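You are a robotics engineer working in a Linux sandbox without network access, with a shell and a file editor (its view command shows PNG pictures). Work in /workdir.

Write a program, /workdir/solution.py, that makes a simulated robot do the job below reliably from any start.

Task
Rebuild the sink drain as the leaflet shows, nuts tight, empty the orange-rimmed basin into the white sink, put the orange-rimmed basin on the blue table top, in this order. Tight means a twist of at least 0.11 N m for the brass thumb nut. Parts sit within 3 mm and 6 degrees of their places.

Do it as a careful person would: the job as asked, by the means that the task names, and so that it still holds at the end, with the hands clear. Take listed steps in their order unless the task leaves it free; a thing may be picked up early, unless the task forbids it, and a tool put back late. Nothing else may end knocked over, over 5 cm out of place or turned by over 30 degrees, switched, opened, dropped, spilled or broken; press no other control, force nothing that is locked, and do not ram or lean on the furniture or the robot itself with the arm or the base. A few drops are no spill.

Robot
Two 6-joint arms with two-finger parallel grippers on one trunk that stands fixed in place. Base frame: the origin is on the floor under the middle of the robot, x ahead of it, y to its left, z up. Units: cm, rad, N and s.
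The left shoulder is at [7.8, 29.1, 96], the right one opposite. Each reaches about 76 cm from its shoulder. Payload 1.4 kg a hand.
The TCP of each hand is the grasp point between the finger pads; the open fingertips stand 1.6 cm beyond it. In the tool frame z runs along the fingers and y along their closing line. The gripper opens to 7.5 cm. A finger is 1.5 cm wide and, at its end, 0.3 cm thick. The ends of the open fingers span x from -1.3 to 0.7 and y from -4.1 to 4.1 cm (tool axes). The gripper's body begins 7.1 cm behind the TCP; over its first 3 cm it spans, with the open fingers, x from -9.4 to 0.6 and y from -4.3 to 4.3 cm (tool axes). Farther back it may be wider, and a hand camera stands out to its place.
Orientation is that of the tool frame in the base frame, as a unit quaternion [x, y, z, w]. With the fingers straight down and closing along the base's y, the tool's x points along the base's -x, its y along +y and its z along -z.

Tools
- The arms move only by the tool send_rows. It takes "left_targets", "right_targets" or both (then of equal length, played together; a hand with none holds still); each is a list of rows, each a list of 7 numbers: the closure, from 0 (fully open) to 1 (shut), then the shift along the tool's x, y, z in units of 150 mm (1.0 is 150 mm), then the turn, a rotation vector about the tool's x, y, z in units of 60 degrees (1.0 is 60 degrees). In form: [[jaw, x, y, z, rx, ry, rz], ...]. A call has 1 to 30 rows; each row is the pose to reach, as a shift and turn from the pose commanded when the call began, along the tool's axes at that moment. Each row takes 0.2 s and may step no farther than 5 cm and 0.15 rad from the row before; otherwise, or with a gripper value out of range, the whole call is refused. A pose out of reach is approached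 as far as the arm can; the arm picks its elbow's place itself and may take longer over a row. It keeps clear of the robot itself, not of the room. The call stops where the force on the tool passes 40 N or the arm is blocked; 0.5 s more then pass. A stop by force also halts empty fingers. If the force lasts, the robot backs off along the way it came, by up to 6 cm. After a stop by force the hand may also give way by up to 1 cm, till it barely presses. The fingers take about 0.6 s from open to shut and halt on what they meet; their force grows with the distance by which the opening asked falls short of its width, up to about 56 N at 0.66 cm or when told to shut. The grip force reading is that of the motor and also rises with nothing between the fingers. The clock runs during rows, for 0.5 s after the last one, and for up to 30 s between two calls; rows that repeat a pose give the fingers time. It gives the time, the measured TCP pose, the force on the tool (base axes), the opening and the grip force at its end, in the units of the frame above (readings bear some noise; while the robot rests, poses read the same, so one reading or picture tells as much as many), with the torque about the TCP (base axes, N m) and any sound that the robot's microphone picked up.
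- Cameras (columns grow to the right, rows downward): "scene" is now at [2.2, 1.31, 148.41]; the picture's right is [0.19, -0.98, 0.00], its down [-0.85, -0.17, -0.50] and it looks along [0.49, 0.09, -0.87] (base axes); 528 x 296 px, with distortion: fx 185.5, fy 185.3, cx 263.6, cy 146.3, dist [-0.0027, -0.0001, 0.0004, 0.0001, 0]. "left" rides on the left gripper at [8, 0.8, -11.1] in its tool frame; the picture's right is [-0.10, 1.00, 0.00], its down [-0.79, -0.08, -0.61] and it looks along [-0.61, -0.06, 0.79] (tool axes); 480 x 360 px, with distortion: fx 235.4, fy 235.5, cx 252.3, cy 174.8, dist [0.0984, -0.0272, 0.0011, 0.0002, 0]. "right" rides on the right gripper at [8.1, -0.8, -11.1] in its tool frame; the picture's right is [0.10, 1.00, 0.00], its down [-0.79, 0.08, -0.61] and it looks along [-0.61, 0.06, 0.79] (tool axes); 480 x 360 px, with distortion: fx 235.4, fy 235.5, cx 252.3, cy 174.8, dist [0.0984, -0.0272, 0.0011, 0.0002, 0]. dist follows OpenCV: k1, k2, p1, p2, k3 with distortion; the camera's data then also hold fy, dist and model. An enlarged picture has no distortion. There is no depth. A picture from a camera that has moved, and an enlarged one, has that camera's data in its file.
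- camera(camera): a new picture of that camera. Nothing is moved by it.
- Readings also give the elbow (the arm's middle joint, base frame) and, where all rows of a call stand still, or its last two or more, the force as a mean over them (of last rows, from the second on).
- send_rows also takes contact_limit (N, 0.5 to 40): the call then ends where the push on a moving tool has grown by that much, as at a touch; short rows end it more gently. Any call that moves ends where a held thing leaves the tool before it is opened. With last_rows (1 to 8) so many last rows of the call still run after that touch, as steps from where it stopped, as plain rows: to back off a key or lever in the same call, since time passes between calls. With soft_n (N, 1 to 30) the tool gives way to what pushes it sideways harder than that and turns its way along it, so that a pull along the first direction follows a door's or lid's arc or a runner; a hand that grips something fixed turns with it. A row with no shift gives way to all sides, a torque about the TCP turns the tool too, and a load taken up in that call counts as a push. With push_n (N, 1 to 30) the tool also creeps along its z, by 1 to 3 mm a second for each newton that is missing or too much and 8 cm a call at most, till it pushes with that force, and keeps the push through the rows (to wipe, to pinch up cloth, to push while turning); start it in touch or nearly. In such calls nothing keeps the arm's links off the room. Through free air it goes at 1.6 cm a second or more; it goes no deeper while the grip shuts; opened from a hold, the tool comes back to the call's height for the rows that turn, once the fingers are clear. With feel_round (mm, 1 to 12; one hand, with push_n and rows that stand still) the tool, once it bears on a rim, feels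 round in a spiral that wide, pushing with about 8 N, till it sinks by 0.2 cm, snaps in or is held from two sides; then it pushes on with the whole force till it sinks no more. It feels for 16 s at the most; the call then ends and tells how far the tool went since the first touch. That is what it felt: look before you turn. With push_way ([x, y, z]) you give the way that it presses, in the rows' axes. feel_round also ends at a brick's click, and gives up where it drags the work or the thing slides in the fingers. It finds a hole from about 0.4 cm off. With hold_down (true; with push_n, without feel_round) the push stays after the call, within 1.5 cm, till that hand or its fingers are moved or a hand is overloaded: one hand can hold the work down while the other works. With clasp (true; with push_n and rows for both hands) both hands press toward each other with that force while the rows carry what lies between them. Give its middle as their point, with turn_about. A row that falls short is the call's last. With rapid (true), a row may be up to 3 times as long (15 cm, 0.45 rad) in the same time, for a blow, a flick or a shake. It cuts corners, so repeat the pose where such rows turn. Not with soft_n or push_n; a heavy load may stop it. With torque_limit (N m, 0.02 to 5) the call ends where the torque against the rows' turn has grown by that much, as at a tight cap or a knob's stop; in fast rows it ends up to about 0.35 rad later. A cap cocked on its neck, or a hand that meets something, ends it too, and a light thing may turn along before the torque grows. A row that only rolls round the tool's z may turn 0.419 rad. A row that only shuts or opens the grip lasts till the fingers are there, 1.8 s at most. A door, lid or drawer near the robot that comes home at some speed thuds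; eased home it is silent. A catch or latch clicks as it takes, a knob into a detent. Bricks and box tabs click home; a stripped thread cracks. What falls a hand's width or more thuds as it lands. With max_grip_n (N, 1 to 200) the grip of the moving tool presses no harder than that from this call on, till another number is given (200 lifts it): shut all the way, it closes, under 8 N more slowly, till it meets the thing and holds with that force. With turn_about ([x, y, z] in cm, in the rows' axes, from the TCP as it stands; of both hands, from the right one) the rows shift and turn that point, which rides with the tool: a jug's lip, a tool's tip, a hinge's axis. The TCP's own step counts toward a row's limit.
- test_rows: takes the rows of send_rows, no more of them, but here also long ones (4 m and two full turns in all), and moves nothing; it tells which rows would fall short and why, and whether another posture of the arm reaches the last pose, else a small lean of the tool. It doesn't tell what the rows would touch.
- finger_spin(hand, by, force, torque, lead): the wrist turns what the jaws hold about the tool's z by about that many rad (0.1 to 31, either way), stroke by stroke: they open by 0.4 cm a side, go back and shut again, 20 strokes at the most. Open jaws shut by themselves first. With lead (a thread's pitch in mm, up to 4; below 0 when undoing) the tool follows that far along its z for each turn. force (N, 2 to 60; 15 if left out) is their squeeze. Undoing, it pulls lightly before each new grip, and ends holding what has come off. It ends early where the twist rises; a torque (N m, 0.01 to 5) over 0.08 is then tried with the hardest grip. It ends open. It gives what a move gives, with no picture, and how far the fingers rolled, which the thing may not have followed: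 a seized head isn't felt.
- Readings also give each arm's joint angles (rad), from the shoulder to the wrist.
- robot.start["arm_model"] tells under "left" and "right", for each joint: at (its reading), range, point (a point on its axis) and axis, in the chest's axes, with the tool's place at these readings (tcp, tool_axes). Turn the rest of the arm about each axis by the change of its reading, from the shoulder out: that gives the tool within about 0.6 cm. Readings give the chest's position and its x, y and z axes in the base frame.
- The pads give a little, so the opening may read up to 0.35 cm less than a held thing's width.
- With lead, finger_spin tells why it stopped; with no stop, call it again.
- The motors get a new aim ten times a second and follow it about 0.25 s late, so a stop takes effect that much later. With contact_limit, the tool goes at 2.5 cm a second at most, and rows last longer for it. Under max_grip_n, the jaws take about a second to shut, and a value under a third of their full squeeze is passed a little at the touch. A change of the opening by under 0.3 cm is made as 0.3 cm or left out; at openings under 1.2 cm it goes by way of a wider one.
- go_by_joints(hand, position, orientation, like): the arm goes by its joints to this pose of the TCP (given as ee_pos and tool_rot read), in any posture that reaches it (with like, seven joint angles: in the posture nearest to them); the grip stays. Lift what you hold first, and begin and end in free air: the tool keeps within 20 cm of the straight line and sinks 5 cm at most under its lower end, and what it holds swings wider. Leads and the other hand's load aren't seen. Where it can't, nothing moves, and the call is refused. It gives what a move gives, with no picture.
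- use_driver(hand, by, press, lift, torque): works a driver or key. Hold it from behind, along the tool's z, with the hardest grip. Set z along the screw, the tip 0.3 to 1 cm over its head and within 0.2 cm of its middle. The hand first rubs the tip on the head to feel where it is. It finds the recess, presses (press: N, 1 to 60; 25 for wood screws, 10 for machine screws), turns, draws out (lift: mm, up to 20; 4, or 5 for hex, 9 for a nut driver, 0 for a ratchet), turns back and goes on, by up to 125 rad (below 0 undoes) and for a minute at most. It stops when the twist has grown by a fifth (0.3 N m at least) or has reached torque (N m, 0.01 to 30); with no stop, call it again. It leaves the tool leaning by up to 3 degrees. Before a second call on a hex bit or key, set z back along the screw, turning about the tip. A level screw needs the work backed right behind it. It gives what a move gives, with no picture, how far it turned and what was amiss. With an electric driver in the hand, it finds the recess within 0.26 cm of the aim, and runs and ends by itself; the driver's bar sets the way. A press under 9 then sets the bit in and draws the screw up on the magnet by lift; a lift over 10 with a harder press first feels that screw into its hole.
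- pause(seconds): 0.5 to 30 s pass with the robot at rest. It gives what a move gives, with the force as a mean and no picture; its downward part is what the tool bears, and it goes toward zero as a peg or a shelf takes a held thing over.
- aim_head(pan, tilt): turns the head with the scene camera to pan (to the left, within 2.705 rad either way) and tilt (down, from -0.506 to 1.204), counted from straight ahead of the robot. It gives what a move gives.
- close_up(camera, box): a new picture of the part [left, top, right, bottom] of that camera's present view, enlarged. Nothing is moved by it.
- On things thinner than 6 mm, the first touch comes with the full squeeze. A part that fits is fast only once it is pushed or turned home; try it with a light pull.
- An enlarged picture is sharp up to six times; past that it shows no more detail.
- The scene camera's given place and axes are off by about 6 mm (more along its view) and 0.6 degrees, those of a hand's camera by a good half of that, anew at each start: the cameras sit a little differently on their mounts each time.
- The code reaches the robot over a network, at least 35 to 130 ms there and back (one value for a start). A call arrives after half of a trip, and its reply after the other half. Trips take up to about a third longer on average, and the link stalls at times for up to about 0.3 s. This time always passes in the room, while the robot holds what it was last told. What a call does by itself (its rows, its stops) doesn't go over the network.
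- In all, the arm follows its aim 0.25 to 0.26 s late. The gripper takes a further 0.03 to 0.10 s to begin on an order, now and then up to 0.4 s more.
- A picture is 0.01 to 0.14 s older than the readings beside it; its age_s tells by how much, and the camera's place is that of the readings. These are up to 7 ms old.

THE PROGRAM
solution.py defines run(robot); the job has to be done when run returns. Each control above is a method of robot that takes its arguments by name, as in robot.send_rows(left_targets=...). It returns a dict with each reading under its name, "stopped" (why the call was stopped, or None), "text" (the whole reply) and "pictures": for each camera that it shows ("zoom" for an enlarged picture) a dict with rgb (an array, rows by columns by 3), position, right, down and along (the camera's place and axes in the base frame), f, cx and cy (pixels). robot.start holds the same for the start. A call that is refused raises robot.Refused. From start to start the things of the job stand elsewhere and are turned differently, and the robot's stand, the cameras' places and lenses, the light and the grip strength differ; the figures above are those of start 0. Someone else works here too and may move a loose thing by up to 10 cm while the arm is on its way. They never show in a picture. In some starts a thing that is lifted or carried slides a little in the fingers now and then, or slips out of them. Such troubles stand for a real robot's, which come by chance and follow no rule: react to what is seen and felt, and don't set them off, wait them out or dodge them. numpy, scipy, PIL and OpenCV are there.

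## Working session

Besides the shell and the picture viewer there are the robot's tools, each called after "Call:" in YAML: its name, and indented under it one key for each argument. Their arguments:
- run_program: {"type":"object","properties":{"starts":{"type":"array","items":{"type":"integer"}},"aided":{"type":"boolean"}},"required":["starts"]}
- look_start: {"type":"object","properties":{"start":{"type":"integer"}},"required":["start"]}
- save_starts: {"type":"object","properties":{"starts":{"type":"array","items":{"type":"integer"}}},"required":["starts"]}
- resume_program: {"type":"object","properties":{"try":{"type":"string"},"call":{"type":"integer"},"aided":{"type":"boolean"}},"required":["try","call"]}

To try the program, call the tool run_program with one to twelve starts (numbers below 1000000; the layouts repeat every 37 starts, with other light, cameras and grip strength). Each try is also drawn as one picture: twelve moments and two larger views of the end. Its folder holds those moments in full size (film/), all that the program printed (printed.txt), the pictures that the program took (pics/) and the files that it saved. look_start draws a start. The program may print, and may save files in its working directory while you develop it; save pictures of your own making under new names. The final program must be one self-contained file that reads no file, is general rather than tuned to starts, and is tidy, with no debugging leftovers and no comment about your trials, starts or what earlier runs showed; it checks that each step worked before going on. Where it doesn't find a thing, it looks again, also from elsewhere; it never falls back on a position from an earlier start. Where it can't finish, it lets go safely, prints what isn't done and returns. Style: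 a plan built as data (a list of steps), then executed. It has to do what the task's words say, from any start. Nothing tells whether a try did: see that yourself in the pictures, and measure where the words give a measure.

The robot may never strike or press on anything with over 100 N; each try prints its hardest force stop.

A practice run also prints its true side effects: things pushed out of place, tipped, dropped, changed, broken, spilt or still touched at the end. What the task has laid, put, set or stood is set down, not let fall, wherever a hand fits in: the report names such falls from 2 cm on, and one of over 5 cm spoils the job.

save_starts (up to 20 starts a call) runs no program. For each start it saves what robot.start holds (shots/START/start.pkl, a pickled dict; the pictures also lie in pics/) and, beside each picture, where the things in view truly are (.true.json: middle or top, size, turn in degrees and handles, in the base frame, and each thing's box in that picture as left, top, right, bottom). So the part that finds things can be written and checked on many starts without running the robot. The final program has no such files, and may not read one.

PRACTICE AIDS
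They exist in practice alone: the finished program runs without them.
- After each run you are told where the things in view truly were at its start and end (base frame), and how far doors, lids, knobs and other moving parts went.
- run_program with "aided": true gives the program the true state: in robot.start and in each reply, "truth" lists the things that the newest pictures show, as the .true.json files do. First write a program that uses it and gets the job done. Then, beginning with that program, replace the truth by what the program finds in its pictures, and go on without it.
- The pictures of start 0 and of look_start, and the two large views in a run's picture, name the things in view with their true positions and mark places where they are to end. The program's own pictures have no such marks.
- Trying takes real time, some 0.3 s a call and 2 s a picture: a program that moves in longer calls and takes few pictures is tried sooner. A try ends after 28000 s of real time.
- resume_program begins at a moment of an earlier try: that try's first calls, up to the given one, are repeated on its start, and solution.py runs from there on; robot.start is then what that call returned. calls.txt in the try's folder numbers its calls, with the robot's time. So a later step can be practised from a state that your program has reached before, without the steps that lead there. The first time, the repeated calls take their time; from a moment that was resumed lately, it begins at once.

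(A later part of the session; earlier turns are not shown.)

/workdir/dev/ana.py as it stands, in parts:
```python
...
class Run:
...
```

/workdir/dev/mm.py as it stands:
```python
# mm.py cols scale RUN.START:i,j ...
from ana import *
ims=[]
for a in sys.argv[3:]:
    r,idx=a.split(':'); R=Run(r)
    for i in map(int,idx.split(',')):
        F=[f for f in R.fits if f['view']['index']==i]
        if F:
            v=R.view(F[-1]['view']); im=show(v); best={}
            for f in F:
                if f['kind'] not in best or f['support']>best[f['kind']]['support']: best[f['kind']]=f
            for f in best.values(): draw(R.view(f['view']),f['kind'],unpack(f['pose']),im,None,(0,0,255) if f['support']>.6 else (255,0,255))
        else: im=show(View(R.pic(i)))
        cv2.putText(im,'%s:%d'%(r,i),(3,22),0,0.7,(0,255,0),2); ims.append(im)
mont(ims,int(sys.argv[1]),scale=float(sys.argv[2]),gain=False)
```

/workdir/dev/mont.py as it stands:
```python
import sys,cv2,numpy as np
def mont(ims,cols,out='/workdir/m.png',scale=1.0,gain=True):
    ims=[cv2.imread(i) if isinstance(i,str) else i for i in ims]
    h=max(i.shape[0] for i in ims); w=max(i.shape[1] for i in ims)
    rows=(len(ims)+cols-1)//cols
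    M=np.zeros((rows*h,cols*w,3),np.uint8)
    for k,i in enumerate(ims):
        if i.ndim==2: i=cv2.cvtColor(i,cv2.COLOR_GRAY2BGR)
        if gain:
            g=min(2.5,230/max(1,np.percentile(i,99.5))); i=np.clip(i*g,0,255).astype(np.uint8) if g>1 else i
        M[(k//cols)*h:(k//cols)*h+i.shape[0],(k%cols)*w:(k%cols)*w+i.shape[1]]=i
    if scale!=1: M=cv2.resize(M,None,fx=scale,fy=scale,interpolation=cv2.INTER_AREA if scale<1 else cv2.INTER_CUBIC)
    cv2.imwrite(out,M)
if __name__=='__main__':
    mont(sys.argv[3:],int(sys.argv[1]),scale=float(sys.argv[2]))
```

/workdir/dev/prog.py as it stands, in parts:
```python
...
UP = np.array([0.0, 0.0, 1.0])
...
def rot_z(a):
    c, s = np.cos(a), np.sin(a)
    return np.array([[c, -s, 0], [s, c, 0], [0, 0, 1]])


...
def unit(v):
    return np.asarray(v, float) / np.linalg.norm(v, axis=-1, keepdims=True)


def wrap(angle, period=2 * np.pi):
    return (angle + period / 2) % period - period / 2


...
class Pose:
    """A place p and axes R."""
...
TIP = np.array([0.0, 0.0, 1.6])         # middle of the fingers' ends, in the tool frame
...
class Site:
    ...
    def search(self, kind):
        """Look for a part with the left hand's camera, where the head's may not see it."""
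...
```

```bash
cd /workdir/runs && awk '/===== .*sieve|===== .*strainer/{f=1} f' 048_start50/lines.txt | cut -c1-230 | head -60
```

```text
[226 330s p49] ===== put in the hair sieve
[228 336s p50] survey grate[46.9 36.4] sieve[29.3 49. ] nut[37.2 37.5] nut[43.9 54.3] sieve[28.7 49.1 74.7] y-45.0 t0
[228 336s p50] > take  sieve 1 [47.39  4.63 67.  ]
[228 336s p50] < best_hand  sieve P[29.32 49.03 74.  ] t0.00 [47.39  4.63 67.  ] = (L (0.04 0.88 0.35))  sieve[28.7 49.1 74.7] y-45.0 t0
      fit#68 p51 sieve at [28.38 49.2  74.26] d [-0.17 -0.13  0.26] tilt [ 1.4 -1.4] sup 0.85 seen 1.00 err 0.23
[230 341s p51] < sight_part L sieve P[29.32 49.03 74.  ] t0.00 1.00 = P[28.38 49.2  74.26] t0.03  sieve[28.7 49.1 74.7] y-45.0 t0
[231 343s p51] creep l tip [28.09 49.77 77.98] miss [-0.04 -0.03 -0.03] F [0. 0. 1.] gap 0.61  sieve[28.7 49.1 74.7] y-45.0 t0
[232 344s p51] creep l tip [28.21 49.64 77.17] miss [ 0.   -0.1  -0.01] F [-0.  0. -1.] gap 0.61  sieve[28.7 49.1 74.7] y-45.0 t0
[233 345s p51] creep l tip [28.38 49.41 76.53] miss [-0.04 -0.02  0.03] F [-0.  1.  1.] gap 0.61  sieve[28.7 49.1 74.7] y-45.0 t0
      fit#69 p52 sieve at [28.44 49.12 74.28] d [ 0.06 -0.09  0.02] tilt [ 1.3 -1.4] sup 0.80 seen 0.87 err 0.30
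[234 345s p52] < sight_part L sieve P[28.38 49.2  74.26] t0.03 0.30 = P[28.44 49.12 74.28] t0.03  sieve[28.7 49.1 74.7] y-45.0 t0
[235 346s p52] creep l tip [28.4  49.15 76.11] miss [ 0.09  0.04 -0.03] F [0. 0. 0.] gap 0.61  sieve[28.7 49.1 74.7] y-45.0 t0
[236 347s p52] creep l tip [28.49 49.19 74.97] miss [0.01 0.   0.06] F [-1. -0.  1.] gap 0.61  sieve[28.7 49.1 74.7] y-45.0 t0
[237 348s p52] set_gap l 2.80 -> 2.44 0N sieve[28.5 49.  74.8] y-48.0 t1
      fit#70 p53 sieve at [28.2 48.9 76. ] d [-0.11 -0.05 -0.08] tilt [ 0.8 -0.6] sup 0.83 seen 0.75 err 0.31
      fit#71 p53 sieve at [28.2 48.9 76. ] d [-0.11 -0.06 -0.08] tilt [ 0.8 -0.6] sup 0.83 seen 0.75 err 0.33
[239 349s p53] sight_held True p53 moved [0.13 0.05 0.04] held [28.29 48.97 76.01] ax[ 0.8 -0.7] yaw -0.1 sieve[28.4 48.8 76.5] y-48.0 t1
[239 349s p53] < take = L  sieve[28.4 48.8 76.5] y-48.0 t1
[239 349s p53] > lower_in  L [0. 0. 0.] -0.55 -2.25
[241 357s p53] creep l tip [47.88  5.22 70.61] miss [ 0.05 -0.11 -0.09] F [ 1. -1. -0.] gap 2.44 held [47.74  5.38 69.84] ax[ 0.2 -0.1] sieve[47.4  5.8 70.4] y-130.0 t0
[242 358s p53] creep l tip [47.82  5.01 70.  ] miss [-0.   -0.07 -0.07] F [-1.  1.  1.] gap 2.44 held [47.68  5.17 69.22] ax[ 0.1 -0. ] sieve[47.3  5.6 69.8] y-130.0 t0
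      fit#72 p54 sieve at [47.75  5.18 69.22] d [ 0.01 -0.01 -0.02] tilt [0.2 0.2] sup 0.93 seen 0.69 err 0.19
      fit#73 p54 sieve at [47.75  5.17 69.22] d [ 0.02 -0.02 -0.02] tilt [0.2 0.3] sup 0.93 seen 0.69 err 0.25
[243 358s p54] sight_held True p54 moved [-0.01 -0.01  0.02] held [47.69  5.16 69.21] ax[0.1 0.1] yaw -82.2 sieve[47.3  5.6 69.8] y-130.0 t0
      fit#74 p54 flange at [47.31  4.55 66.94] d [-0.08 -0.08 -0.06] tilt [-0.  0.] sup 0.99 seen 0.64 err 0.22
[243 358s p54] < sight_drain  L p54 [47.39  4.63 67.  ] = [47.31  4.55 66.94]  sieve[47.3  5.6 69.8] y-130.0 t0
[244 359s p54] creep l tip [47.6   4.78 69.37] miss [ 0.03 -0.08  0.02] F [-1.  1. -0.] gap 2.44 held [47.46  4.93 68.58] ax[0.4 0.1] sieve[47.1  5.4 69.2] y-130.0 t1
[245 360s p54] creep l tip [47.51  4.53 68.96] miss [0.03 0.03 0.03] F [-1.  1. -0.] gap 2.44 held [47.37  4.67 68.17] ax[0.4 0.1] sieve[47.   5.2 68.8] y-130.0 t1
      fit#75 p55 sieve at [47.44  4.76 68.17] d [ 0. -0. -0.] tilt [0.5 0.1] sup 0.96 seen 0.72 err 0.30
      fit#76 p55 sieve at [47.44  4.76 68.17] d [ 0. -0. -0.] tilt [0.5 0.1] sup 0.96 seen 0.72 err 0.29
[246 360s p55] sight_held True p55 moved [-0.  0.  0.] held [47.37  4.67 68.16] ax[0.4 0. ] yaw -82.2 sieve[47.   5.2 68.8] y-130.0 t1
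      fit#77 p55 flange at [47.34  4.61 66.95] d [0.03 0.06 0.01] tilt [-0.  0.] sup 0.98 seen 0.65 err 0.22
[246 360s p55] < sight_drain  L p55 [47.31  4.55 66.94] = [47.34  4.61 66.95]  sieve[47.   5.2 68.8] y-130.0 t1
[247 361s p55] creep l tip [47.52  4.45 68.74] miss [-0.06  0.02 -0.1 ] F [1. 0. 1.] gap 2.44 held [47.39  4.59 67.95] ax[0.1 0.1] sieve[47.   5.1 68.5] y-130.0 t0
[247 361s p55] > lower_to L f 0.90 -2.25
[248 362s p55] creep l tip [47.49  4.47 68.1 ] miss [-0.02 -0.    0.05] F [-1.  1.  0.] gap 2.44 held [47.36  4.61 67.3 ] ax[0.1 0.1] sieve[47.   5.1 67.9] y-130.0 t0
[249 363s p55] creep l tip [47.49  4.52 67.71] miss [-0.02 -0.05 -0.06] F [-1. -0.  1.] gap 2.44 held [47.36  4.66 66.92] ax[0.1 0.1] sieve[47.   5.1 67.5] y-130.0 t0
[250 364s p55] creep l tip [47.41  4.48 67.12] miss [ 0.06 -0.02  0.03] F [-0.  1. -0.] gap 2.44 held [47.28  4.63 66.32] ax[ 0.3 -0.1] sieve[46.9  5.1 66.9] y-130.0 t0
[251 365s p55] creep l tip [47.47  4.37 66.78] miss [ 0.    0.1  -0.13] F [-1.  2.  0.] gap 2.44 held [47.34  4.51 65.99] ax[0.2 0.1] sieve[47.   5.  66.6] y-130.0 t0
[252 366s p55] creep l tip [47.54  4.41 65.78] miss [-0.07  0.05 -0.13] F [-1.  2.  0.] gap 2.44 held [47.41  4.56 64.98] ax[0.1 0.1] sieve[47.   5.  65.6] y-130.0 t0
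[253 367s p55] creep l tip [47.59  4.44 65.75] miss [-0.12  0.02 -0.25] F [-1.  1.  3.] gap 2.44 held [47.46  4.59 64.95] ax[0.1 0.1] sieve[47.1  5.  65.6] y-130.0 t0
[253 367s p55] < lower_to = None  sieve[47.1  5.  65.6] y-130.0 t0
[253 367s p55] < lower_in = None  sieve[47.1  5.  65.6] y-130.0 t0
[253 367s p55] > let_go  L 73.00
[254 368s p55] set_gap l 0.60 -> 0.61 0N sieve[47.1  5.  65.7] y-133.0 t2
[255 370s p55] < let_go = None  sieve[47.3  5.4 72.3] y-139.0 t7
      fit#78 p56 flange at [47.46  4.63 67.01] d [0.07 0.   0.01] tilt [-0.1  0.1] sup 0.74 seen 0.92 err 0.22
[256 370s p56] < sight_drain  L p56 [47.39  4.63 67.  ] = [47.46  4.63 67.01]  sieve[47.3  5.4 72.3] y-139.0 t7
      fit#79 p56 sieve at [47.46  4.63 64.66] d [0. 0. 0.] tilt [0. 0.] sup 0.00 seen 0.00 err inf
      fit#80 p56 sieve at [47.96  4.07 66.  ] d [ 0.5  -0.56  0.74] tilt [ 6.7 -4.3] sup 0.07 seen 1.00 err 0.32
      fit#81 p56 sieve at [47.54  4.22 66.46] d [ 0.09 -0.42  0.33] tilt [ 9.5 -3.5] sup 0.08 seen 1.00 err 0.38
      fit#82 p56 sieve at [47.41  4.37 67.18] d [-0.05 -0.27  0.17] tilt [-9.7  2.4] sup 0.08 seen 1.00 err 0.18
      fit#83 p56 sieve at [53.34  2.92 66.5 ] d [ 0.13 -0.29 -0.5 ] tilt [ 12.5 -27. ] sup 0.42 seen 0.67 err 0.34
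[256 370s p56] < sight_in_drain  L sieve [0. 0. 0.] = None  sieve[47.3  5.4 72.3] y-139.0 t7
[256 370s p56] TROUBLE the sieve is not seated sieve[47.3  5.4 72.3] y-139.0 t7
[256 370s p56] > let_go  L 75.00
[257 371s p56] < let_go = None  sieve[47.2  5.5 74.3] y-139.0 t7
[257 371s p56] > let_go  R 96.40
[257 371s p56] < let_go = None  sieve[47.2  5.5 74.3] y-139.0 t7
[259 377s p57] survey grate[46.9 36.4] nut[37.2 37.5] nut[43.9 54.3] sieve[15.1 52.8 95.9] y-43.0 t22
```

```bash
cd /workdir/dev && python3 mm.py 3 1.0 48.50:52,55,56 48.47:46,47 48.44:41; sed -n 1,110p src/a_base.py | cut -c1-200
```

```text
"""Rebuild a sink drain from its loose parts, then empty a basin into the sink.

Lengths are in cm and angles in rad, in the robot's base frame.  The arms do not stand where they
are read to, so each is first calibrated on the drain with its own camera, and every grip and fit
is aimed by matching the known circles of the parts to the edges in that camera's pictures.
"""
from dataclasses import dataclass
from functools import lru_cache

import cv2
import numpy as np
from scipy.optimize import least_squares
from scipy.spatial import ConvexHull
from scipy.spatial.transform import Rotation

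# ------------------------------------------------------------------ the workplace

TABLE_Z = 74.0
RIM_Z = 74.4
FLOOR_Z = 67.0                          # of the sink, level with the drain's flange
SINK_INNER = np.array([19.3, 15.2])     # half sizes about the drain
SINK_OUTER = np.array([21.3, 17.2])
TABLE_FRONT, TABLE_BACK, TABLE_SIDE = 24.0, 45.0, 64.0      # the top's edges, from the drain
TAP = np.array([15.0, -6.0, 27.0])      # the spout's end, from the drain
FLANGE_RADIUS = 5.6
BORE = [(4.82, 0.0), (3.05, -0.6), (2.6, -2.85)]        # radius and height of the drain's steps
CUP_MOUTH = (1.76, -3.7)                # the same of the seated trap cup's rim
MIDDLE = np.zeros(3)                    # places in the drain, from its middle
STUDS = np.array([[0.0, 3.9, 0.0], [0.0, -3.9, 0.0]])
STUD_TOP = 1.05
BALL_RADIUS = 1.08
BASIN_RADIUS, BASIN_HEIGHT = 16.0, 11.6
UP = np.array([0.0, 0.0, 1.0])


@dataclass(frozen=True)
class Part:
    """A part's size, how it is gripped and where it belongs.  Heights are those of its foot."""
    radius: float
    height: float
    entry: float        # over the sink's floor, where it begins to go in
    seat: float         # over the sink's floor, in the finished drain
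    drop: float         # how far above its seat it may be let go, where the fingers get no deeper
    ends: float         # how far above its foot the fingers end
    touch: float        # how far above their ends they touch it
    free_gap: float
    grip_gap: float     # wider than the free gap for a part that is gripped from inside
    back: float = 0.0   # how far it is gripped from the fingers' middle toward their lower corner

    @property
    def hollow(self):
        return self.grip_gap > self.free_gap


PARTS = {
    "cup": Part(2.25, 4.0, -0.3, -7.7, 1.5, 3.0, 1.0, 0.6, 2.45),
    "ball": Part(1.1, 2.2, -0.3, -7.3, 4.3, 0.85, 0.25, 3.6, 1.6),
    "ring": Part(2.9, 0.8, -0.3, -2.85, 0.6, 0.36, 0.44, 2.5, 4.3),
    "funnel": Part(2.9, 3.4, -0.3, -4.75, 2.0, 3.0, 0.2, 6.6, 5.3, 0.25),
    "sieve": Part(2.9, 1.5, -0.3, -2.35, 0.4, 0.75, 0.75, 0.6, 2.8),
    "grate": Part(4.7, 2.2, STUD_TOP, -0.5, 0.2, 1.0, 0.5, 3.0, 0.6),
    "nut": Part(0.9, 1.4, STUD_TOP, 0.3, 0.2, 0.6, 0.35, 3.2, 1.15),
}


class Trouble(Exception):
    """A step did not work out."""


# ------------------------------------------------------------------ geometry

def rot_x(a):
    c, s = np.cos(a), np.sin(a)
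    return np.array([[1, 0, 0], [0, c, -s], [0, s, c]])


def rot_y(a):
    c, s = np.cos(a), np.sin(a)
    return np.array([[c, 0, s], [0, 1, 0], [-s, 0, c]])


def rot_z(a):
    c, s = np.cos(a), np.sin(a)
    return np.array([[c, -s, 0], [s, c, 0], [0, 0, 1]])


def turn(vector):
    return cv2.Rodrigues(np.asarray(vector, float))[0]


def turn_of(matrix):
    return Rotation.from_matrix(matrix).as_rotvec()


def norm(v):
    return float(np.linalg.norm(v))


def unit(v):
    return np.asarray(v, float) / np.linalg.norm(v, axis=-1, keepdims=True)


def wrap(angle, period=2 * np.pi):
    return (angle + period / 2) % period - period / 2


def ramp(x, zero, one):
    return np.clip((x - zero) / (one - zero), 0, 1)
```

View /workdir/m.png

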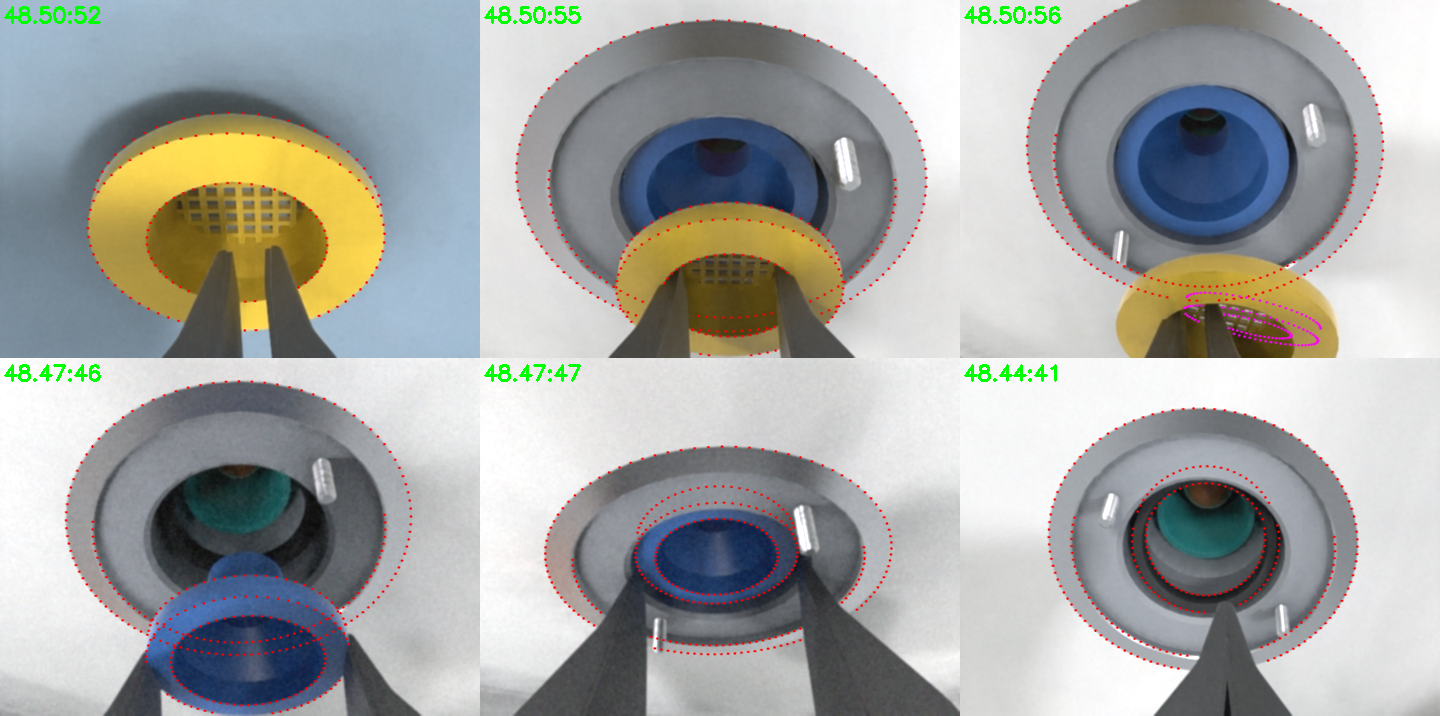

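```bash
cd /workdir/dev && cat > g18.py <<'EOF'
# hand shift along the closing axis at each release
from ana import *
import re
def rd(r,n): return Pose(r[n+'_ee_pos'],Rotation.from_quat(r[n+'_tool_rot']).as_matrix())
for d in sorted(glob.glob('/workdir/runs/04[1-8]_*')):
    try: R=Run(str(int(d.split('/')[-1][:3]))+'.'+d.split('start')[-1])
    except Exception as e: continue
    L=open(d+'/lines.txt').read().split('\n'); out=[]
    for k,l in enumerate(L):
        if '> let_go' in l and k+1<len(L) and 'set_gap' in L[k+1]:
            m=re.match(r'\[(\d+) .*set_gap (\w) ([\d.]+) -> ([\d.]+) \S+ (\w+)\[',L[k+1])
            if not m or m[5] not in('cup','ring','sieve','funnel'): continue
            i=int(m[1])-1; n={'l':'left','r':'right'}[m[2]]
            j=max(j for j in range(i) if n+'_ee_pos' in R.calls[j][2])
            a,b=rd(R.calls[j][2],n),rd(R.calls[i][2],n)
            if a.p[2]>72: continue
            s=a.R.T@(b(TIP)-a(TIP))
            out.append('%s %.2f>%.2f y%+.2f z%+.2f'%(m[5][:3],R.calls[j][2][n+'_finger_gap'],float(m[4]),s[1],(b(TIP)-a(TIP))[2]))
    if out: print(d[-12:],' | '.join(out))
EOF
python3 g18.py; grep -n "def bore_clearance" -A22 src/d_site.py; grep -n "def rise" -A14 src/d_site.py
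```

```text
s/041_start1 cup 1.95>0.63 y+0.15 z-0.28
/041_start10 cup 1.97>0.51 y-0.09 z+0.01 | rin 3.86>2.54 y-0.05 z+0.03 | fun 5.51>6.62 y-0.00 z+0.17 | sie 2.46>0.51 y+0.04 z-0.13
/041_start13 cup 1.95>0.53 y-0.11 z+0.05 | rin 3.94>2.48 y+0.04 z+0.01 | fun 5.67>6.67 y-0.19 z+0.37 | sie 2.45>0.71 y+0.03 z-0.21
s/041_start2 cup 2.13>0.53 y+0.02 z-0.15 | rin 4.13>2.48 y-0.06 z+0.10
s/041_start4 cup 2.00>0.56 y+0.11 z-0.24 | rin 3.88>2.48 y-0.02 z+0.05 | fun 5.52>6.64 y-0.05 z+0.26 | sie 2.44>0.68 y+0.02 z-0.15
s/041_start5 cup 1.92>0.55 y+0.01 z+0.01 | rin 3.96>2.47 y-0.04 z-0.31 | fun 5.69>6.58 y-0.34 z+0.10 | sie 2.45>0.58 y+0.03 z-0.02
s/041_start7 cup 2.06>0.50 y+0.02 z-0.31 | rin 3.99>2.52 y-0.09 z-0.21 | fun 5.61>6.61 y+0.14 z+0.22 | sie 2.46>0.55 y+0.03 z-0.11
s/041_start8 cup 1.92>0.52 y-0.10 z-0.06 | rin 4.32>2.52 y-0.03 z-0.06 | fun 5.68>6.56 y-0.22 z+0.18 | sie 2.52>0.68 y+0.18 z-0.26
s/043_start1 cup 2.11>0.59 y+0.09 z-0.12 | rin 3.99>2.48 y+0.08 z-0.03 | fun 5.68>6.57 y-0.10 z+0.11 | sie 2.41>0.69 y+0.02 z-0.09
/043_start11 cup 2.05>0.57 y-0.03 z-0.16
/043_start12 cup 2.00>0.67 y-0.06 z-0.05 | rin 3.86>2.46 y+0.06 z-0.11 | fun 5.59>6.58 y-0.39 z+0.17 | sie 2.48>0.64 y+0.09 z-0.18
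s/043_start2 cup 2.02>0.62 y-0.06 z-0.19 | rin 3.95>2.44 y-0.09 z-0.03 | fun 5.53>5.82 y+0.08 z+0.08 | sie 2.41>0.61 y+0.03 z+0.02
s/043_start3 cup 2.10>0.67 y-0.19 z-0.02 | rin 3.95>2.46 y+0.09 z-0.10 | fun 5.68>6.58 y-0.14 z+0.11 | sie 2.60>0.59 y-0.07 z-0.23
s/043_start6 cup 1.98>0.64 y+0.16 z-0.10 | rin 3.86>2.46 y+0.09 z-0.05 | fun 5.68>6.58 y-0.18 z+0.31 | sie 2.46>0.54 y+0.04 z-0.14
s/043_start8 cup 2.00>0.52 y-0.15 z-0.12 | rin 3.72>2.40 y-0.17 z+0.01 | fun 5.68>6.56 y-0.23 z+0.07 | sie 2.44>0.60 y-0.62 z+0.02
/047_start11 cup 2.15>0.53 y+0.00 z-0.25 | rin 3.95>2.48 y-0.00 z-0.03 | fun 5.64>6.63 y-0.41 z+0.01 | sie 2.45>0.49 y+0.00 z-0.17
/047_start14 cup 2.18>0.55 y+0.04 z-0.25 | rin 3.78>2.46 y-0.08 z+0.03 | fun 5.54>6.63 y-0.24 z+0.23 | sie 2.46>0.55 y-0.00 z-0.09
/047_start16 cup 2.17>0.56 y+0.07 z-0.32 | rin 3.97>2.54 y-0.08 z-0.58 | fun 5.67>6.67 y+0.08 z+0.49 | sie 2.48>0.65 y-0.03 z-0.20
/047_start17 cup 1.99>0.62 y+0.04 z-0.09 | rin 3.71>2.50 y+0.13 z+0.01 | fun 5.62>6.63 y-0.30 z+0.20 | sie 2.54>0.70 y+0.04 z-0.29
/047_start18 cup 1.99>0.58 y-0.08 z-0.24 | rin 3.90>2.50 y+0.05 z-0.11 | fun 5.69>6.58 y-0.22 z+0.14 | sie 2.46>0.51 y+0.11 z-0.15
/047_start19 cup 2.01>0.68 y-0.05 z-0.05 | rin 3.94>2.52 y+0.03 z-0.05 | fun 5.64>6.66 y-0.24 z+0.15 | sie 2.45>0.58 y-0.02 z-0.19
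s/047_start3 cup 2.07>0.56 y+0.02 z+0.05 | rin 3.95>2.55 y+0.06 z+0.00 | fun 5.68>6.58 y-0.30 z+0.11 | sie 2.49>0.56 y+0.01 z+0.03
s/047_start9 cup 1.85>0.59 y-0.00 z-0.29
/048_start41 cup 1.90>0.58 y+0.05 z-0.24 | rin 4.03>2.52 y+0.11 z-0.54 | fun 5.64>6.65 y-0.06 z+0.13 | sie 2.38>0.55 y+0.04 z-0.06
/048_start42 cup 2.17>0.54 y+0.19 z-0.26 | rin 3.93>2.53 y+0.01 z-0.18 | fun 5.69>6.58 y-0.38 z+0.20 | sie 2.44>0.60 y-0.10 z-0.15
/048_start44 cup 1.94>0.60 y-0.04 z+0.02 | rin 4.27>2.47 y+0.09 z+0.01
/048_start46 cup 1.94>0.51 y+0.04 z-0.19 | rin 3.84>2.47 y-0.07 z-0.14 | fun 5.53>6.63 y-0.21 z+0.11 | sie 2.45>0.53 y-0.10 z-0.16
/048_start47 cup 1.93>0.63 y-0.06 z-0.03 | rin 3.78>2.52 y+0.08 z-0.16 | fun 5.53>5.60 y-0.00 z+0.02
/048_start50 cup 1.91>0.67 y+0.07 z-0.26 | rin 3.86>2.52 y-0.00 z+0.04 | fun 5.68>6.58 y-0.13 z+0.27 | sie 2.44>0.61 y-0.72 z+0.02
/048_start52 cup 2.03>0.66 y-0.26 z-0.11 | rin 3.98>2.46 y+0.09 z+0.02 | fun 5.54>6.63 y-0.17 z+0.19 | sie 2.50>0.62 y+0.11 z-0.26
/048_start53 cup 1.87>0.68 y-0.04 z-0.06 | cup 2.06>0.56 y-0.01 z-0.07 | rin 3.81>2.52 y+0.05 z+0.03 | fun 5.68>6.56 y-0.18 z+0.34 | sie 2.47>0.53 y+0.02 z-0.16
65:    def bore_clearance(self, pose, gap):
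66-        """How far the fingers keep from the drain's steps, and from its studs."""
67-        points = pose(finger_points(gap)) - self.drain
68-        steps = min(np.maximum(radius - level_distance(points, 0.0), points[:, 2] - z).min() for radius, z in BORE)
69-        studs = pose.inverse()(self.drain + STUDS + STUD_TOP * UP)
70-        return float(steps), min(float((studs @ s[:, :3].T + s[:, 3]).max(1).min()) for s in hand_solids(gap)) - 0.25
71-
72-    def roof(self, points, margin):
73-        """The heights that points must keep on their way."""
74-        heights = np.where(self.in_sink(points) > 2.0, FLOOR_Z + 1.0, RIM_Z) + margin
75-        for kind, foot in self.loose:
76-            near = level_distance(points, foot) < PARTS[kind].radius + 2.5
77-            heights[near] = np.maximum(heights[near], foot[2] + PARTS[kind].height + 3.0)
78-        heights[points[:, 1] < self.drain[1] - SINK_INNER[1] - 1] = TABLE_Z + BASIN_HEIGHT + 3.0
79-        at_chest = (np.abs(points[:, :2]) < CHEST[:2] + 2.0).all(1)
80-        heights[at_chest] = np.maximum(heights[at_chest], CHEST[2] + 2.0)
81-        return heights
82-
83-    # ---- getting about
84-
85-    def raised(self, hand, pose, height):
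86-        """The pose with the fingers' ends at a height at least, drawn in where the arm's reach or the tap asks for it."""
87-        pose = pose.shifted(UP * max(0.0, height - pose(TIP)[2]))
98:    def rise(self, hand, height, speed=8.0):
99-        if height > hand.goal(TIP)[2] + 0.05:
100-            hand.follow(self.upright_way(hand, hand.goal, (hand.goal(TIP)[2], height)), speed)
101-
102-    def way_over(self, hand, pose):
103-        """Poses that lead to a pose over all that stands in between, no higher than they need."""
104-        shape, margin = HAND_POINTS, 5.0
105-        if hand.load is not None:
106-            part = PARTS[hand.load]
107-            shape, margin = np.vstack([shape, hand.held(drum(0.0, part.radius, part.height))]), 3.0
108-        poses = [hand.goal] + hand.way_to(pose)
109-        if len(poses) < 6 and level_distance(pose(TIP), hand.goal(TIP)) < 3:
110-            return poses[1:]
111-        needs = [p(TIP)[2] + (self.roof(p(shape), margin) - p(shape)[:, 2]).max() for p in poses]
112-        heights = [max(needs[max(0, k - 1):k + 2] + [p(TIP)[2]]) for k, p in enumerate(poses)]
```

```bash
cd /workdir/runs && ls 048_start46 048_start46/film | head -40; tail -5 048_start46/printed.txt | cut -c1-300; cd ../dev; cat th.py; cat pud.py; cat wrap.py | head -70
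```

```text
048_start46:
calls.txt
film
film.png
lines.txt
log.pkl
pics
printed.txt
solution.py

048_start46/film:
00_0s.png
01_39s.png
02_78s.png
03_117s.png
04_168s.png
05_237s.png
06_369s.png
07_510s.png
08_678s.png
09_795s.png
10_938s.png
11_1100s.png
[546 1100s p95] DONE
from ana import *
import prog
def thaw(x, link, memo):
    if isinstance(x, tuple):
        if x[0] == '@link': return link
        if x[0] == '@ref': return memo[x[1]]
        if x[0] == '@tuple': return tuple(thaw(v, link, memo) for v in x[1])
        o = memo[x[1]] = object.__new__(getattr(prog,x[2])); o.__dict__.update({k: thaw(v, link, memo) for k, v in x[3].items()}); return o
    if isinstance(x, dict): return {k: thaw(v, link, memo) for k, v in x.items()}
    if isinstance(x, list): return [thaw(v, link, memo) for v in x]
    return x
class L:
    def picture(s,*a): return s.pic
def site_at(R,name):
    c=R.check[name]; l=L(); l.first=c['first']; l.last=c['last']; return thaw(c['site'],l,{})
def truth_at(R,i):
    return {t['name'].split()[-1]:t for t in R.calls[i][2].get('truth',[])}
import sys, glob
from PIL import Image, ImageDraw, ImageOps
ds=[d for a in sys.argv[1:] for d in sorted(glob.glob('/workdir/runs/%s*'%a), key=lambda d:int(d.split('start')[1]))]
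W=Image.new('RGB',(1600,400*((len(ds)+3)//4)))
for k,d in enumerate(ds):
    a=Image.open(sorted(glob.glob(d+'/pics/*zoom.png'))[-1]).convert('RGB'); w,h=a.size
    m=int(min(w,h)*.5); c=a.crop((w//2-m,h//2-m,w//2+m,h//2+m)).resize((400,400),Image.LANCZOS)
    c=ImageOps.autocontrast(c,cutoff=2).point(lambda v:int(255*(v/255)**2)); ImageDraw.Draw(c).text((5,5),d.split('/')[-1],fill='red'); W.paste(c,(k%4*400,k//4*400))
W.save('/workdir/m.png')

# ---- logging wrappers
def short(x):
    if isinstance(x, Site): return ''
    if isinstance(x, Hand): return x.name[0].upper()
    if isinstance(x, View): return 'p%s' % x.index
    if isinstance(x, Pose): return 'P%s t%.2f' % (x.p, x.tilt)
    if isinstance(x, float): return '%.2f' % x
    if isinstance(x, (tuple, list)): return '(' + ' '.join(short(v) for v in x[:6]) + ')'
    if callable(x): return 'f'
    return str(x)
CUR = ['']
def tt():
    t = truth(None) if CALLS else {}
    return ' '.join('%s%s y%s t%s' % (n, np.array(t[n]['centre']), t[n]['yaw'], t[n]['tilt']) for n in t if n.rstrip('2') == CUR[0])
def logged(name, before=False):
    f = globals()[name]
    def g(*a, **k):
        if before: say('>', name, *[short(x) for x in a])
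        t = time.process_time(); r = f(*a, **k); t = time.process_time() - t
        say('<', name, *([] if before else [short(x) for x in a]), '=', short(r), '(%.1fs)' % t if t > 1 else '', tt())
        return r
    globals()[name] = g
for _n in 'roll_ball take lower_in let_go set_aside lower_to grip_basin set_basin_down'.split(): logged(_n, True)
for _n in 'best_hand sight_part sight_drain sight_in_drain best_stroke plan_pour basin_in find_basin find_studs find_holes'.split(): logged(_n)
def _tinit(self, *a):
    Exception.__init__(self, *a); say('TROUBLE', *a, tt())
Trouble.__init__ = _tinit
def method(cls, name, text):
    f = getattr(cls, name)
    def g(self, *a, **k):
        r = f(self, *a, **k); say(name, text(self, r, *a), tt()); return r
    setattr(cls, name, g)
def heldtxt(h): return '' if h.load is None else 'held %s ax%s' % ((h.pose() @ h.held).p, np.degrees((h.pose() @ h.held).axis[:2]).round(1))
method(Hand, 'creep', lambda h, r, *a: '%s tip %s miss %s F %s gap %.2f %s' % (h.name[0], h.pose()(TIP), r, h.force.round(0), h.gap, heldtxt(h)))
_carry = carry
def carry(site, poses, *a):
    r = _carry(site, poses, *a); h = site.hands['right']; want = poses[-1] @ h.held.inverse()
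    say('carry', r, 'n%d miss %s %.3f lag %.1f F %s gap %.2f w %.1f %s' % (len(poses), want.p - h.pose().p, norm(turn_of(want.R @ h.pose().R.T)), norm(h.command.p - h.reading().p), h.force.round(0), h.gap, site.water, heldtxt(h)), tt()); return r
method(Hand, 'set_gap', lambda h, r, *a: '%s %.2f -> %.2f %.0fN' % (h.name[0], a[0], h.gap, h.grip_force))
method(Hand, 'calibrate', lambda h, r, *a: '%s n%d %s %s' % (h.name[0], len(h.sightings), np.degrees(h.errors[:6]).round(1), h.errors[6:9]))
method(Hand, 'find_tips', lambda h, r, *a: '%s %s' % (r, h.tip_in_camera is not None and h.mount(h.tip_in_camera)))
_sbh = sight_basin_held
def sight_basin_held(hand):
    try: _sbh(hand)
    finally: f = FITS[-1]; say('sight_basin_held sup %.2f seen %.2f swing %s tilt %.1f' % (f['support'], f['seen'], np.degrees(turn_of(rim_grip().R @ hand.held.R)).round(1), np.degrees((hand.pose() @ hand.held).tilt)), tt())
method(Site, 'survey', lambda s, r, *a: ' '.join('%s%s' % (k, p[:2].round(1)) for k, p in s.loose))
_sh = sight_held
def sight_held(hand, view):
    old = hand.held; r = _sh(hand, view); say('sight_held', r, 'p%s moved %s' % (view.index, hand.held.p - old.p), heldtxt(hand), 'yaw %.1f' % np.degrees((hand.pose() @ hand.held).yaw), tt()); return r
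_follow = Hand.follow
def follow(self, poses, speed=12.0, rest=0, **o):
    r = _follow(self, poses, speed, rest, **o)
    if 'torque_limit' in o: say('stroke', r, 'heading %.2f gap %.2f grip %.0f T %s F %s z %.2f' % (heading_of(self.pose()), self.gap, self.grip_force, self.link.last[self.name + '_wrist_torque'], self.force.round(0), self.pose()(TIP)[2]), tt())
    return r
Hand.follow = follow
STEPS = None
BY_START = {}
EE = {0: (29.26, 16.11, 101.19), 1: (25.6, 47.2, 101.08), 2: (26.57, 45.55, 101.03), 3: (22.43, 49.99, 101.08), 4: (26.43, 46.28, 101.13), 5: (27.91, 43.58, 100.97), 6: (29.14, 16.3, 101.2), 7: (29.29, 16.16, 101.21), 8: (30.39, 13.89, 101.24), 9: (26.51, 6.74, 101.23), 10: (19.71, 52.44, 101.11), 11: (25.96, 46.25, 100.84), 12: (22.08, 49.94, 101.27), 13: (32.97, 31.69, 101.21), 14: (32.52, 22.45, 101.18), 15: (26.34, 45.67, 100.9), 16: (27.18, 44.62, 101.02), 17: (29.65, 15.38, 101.21), 18: (31.72, 23.6, 101.22), 19: (25.73, 9.0, 101.22)}
STATE_NAME = None
def run(robot):
    try:
        site = Site(robot) if STATE is None else resumed(robot)
        steps = BY_START.get(min(EE, key=lambda k: norm(np.array(EE[k]) - robot.start['left_ee_pos'])), STEPS) if STATE is None else STEPS
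        if isinstance(steps, tuple): steps, opts = steps; globals().update(opts)
        first = 0 if STATE is None else int(STATE_NAME)
        for k, (name, step, arguments) in enumerate(PLAN):
            if k < first or steps is not None and k not in steps: continue
            checkpoint(str(k), site); say('=====', name)
            CUR[0] = arguments[0] if step is put_in else 'basin' if 'basin' in name else ''
```

```bash
cd /workdir/dev && cat > g19.py <<'EOF'
# true aim of the pours
from ana import *
import re
from th import site_at, truth_at
for d in sorted(glob.glob('/workdir/runs/04[1-8]_*')):
    L=open(d+'/lines.txt').read().split('\n')
    k=[i for i,l in enumerate(L) if ' carry ' in l and re.search(r' n(2[5-9]|3\d) ',l)]
    if not k: continue
    R=Run(str(int(d.split('/')[-1][:3]))+'.'+d.split('start')[-1]); k=k[-1]
    pour=[l for l in L[:k] if 'grip_basin =' in l][-1]; grip,direc,ahead=map(float,re.search(r'= \((\S+) (\S+) (\S+)\)',pour).groups())
    top=[t for c in R.calls for t in c[2].get('truth',[]) if 'sink' in t['name'] and 'top' in t]
    T=[t for c in R.calls for t in c[2].get('truth',[]) if t['name'].endswith('grate')]
    dr=np.array(T[-1]['centre']); dr[2]=67
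    out=[]
    before=[l for l in L[:k] if ' carry ' in l][-1]
    for l in (before,L[k]):
        m=re.search(r'w (\S+) held \[(.*?)\] ax\[(.*?)\] basin\[(.*?)\] y(\S+) t(\d+)',l)
        if not m: continue
        ax=np.radians(np.array(m[3].split(),float)); c=np.array(m[4].split(),float); t=np.radians(float(m[6]))
        u=np.r_[unit(ax),0]; axis=u*np.sin(t)+UP*np.cos(t); x=u*np.cos(t)-UP*np.sin(t)
        lip=c+axis*5.7+x*14; e=rot_z(-direc)@(lip-dr)
        out.append('t%2d dir%+.0f along %+.1f lat %+.1f h %.1f'%(np.degrees(t),np.degrees(wrap(np.arctan2(u[1],u[0])-direc)),*e))
    print(d[-12:],'w',m[1],'dir %.0f grip %.0f'%(np.degrees(direc),np.degrees(grip)),' | '.join(out))
EOF
python3 g19.py; python3 pud.py 041 043 047
```

```text
/041_start10 w 3.8 dir -53 grip -150 t38 dir+1 along -3.1 lat -0.1 h 14.9 | t88 dir-0 along -0.4 lat -0.2 h 5.0
/041_start13 w 3.5 dir -60 grip -142 t39 dir+1 along -3.4 lat -0.2 h 14.8 | t86 dir-0 along +0.1 lat -0.5 h 4.8
s/041_start4 w 3.9 dir -53 grip -150 t39 dir+2 along -3.5 lat +0.1 h 14.7 | t89 dir+1 along -1.4 lat -0.1 h 4.8
s/041_start5 w 3.5 dir -68 grip -150 t38 dir+0 along -2.9 lat +0.3 h 15.1 | t87 dir-0 along -0.2 lat +0.2 h 4.2
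s/041_start7 w 3.6 dir -60 grip -150 t38 dir+1 along -2.8 lat +0.4 h 14.7 | t88 dir-0 along -0.7 lat +0.4 h 4.8
s/041_start8 w 3.5 dir -60 grip -150 t38 dir+1 along -3.2 lat -0.4 h 14.9 | t87 dir+0 along -0.3 lat -0.3 h 4.8
s/043_start1 w 3.4 dir -45 grip -150 t41 dir+1 along -3.7 lat -0.5 h 13.5 | t89 dir+1 along -1.3 lat -0.2 h 4.1
/043_start12 w 3.4 dir -45 grip -150 t39 dir+1 along -3.4 lat +0.1 h 13.6 | t90 dir-0 along -1.5 lat -0.1 h 3.8
s/043_start2 w 3.7 dir -53 grip -150 t40 dir+1 along -3.3 lat +0.1 h 14.2 | t90 dir-0 along -1.4 lat +0.1 h 4.7
s/043_start6 w 3.5 dir -75 grip -135 t39 dir+1 along -3.3 lat +0.6 h 15.7 | t88 dir-0 along -0.5 lat +0.8 h 6.0
s/043_start8 w 3.7 dir -60 grip -150 t38 dir+1 along -3.1 lat -0.2 h 15.2 | t86 dir-0 along +0.2 lat -0.2 h 4.9Traceback (most recent call last):
  File "/workdir/dev/g19.py", line 6, in <module>
    L=open(d+'/lines.txt').read().split('\n')
      ~~~~^^^^^^^^^^^^^^^^
FileNotFoundError: [Errno 2] No such file or directory: '/workdir/runs/045_start9/lines.txt'
```

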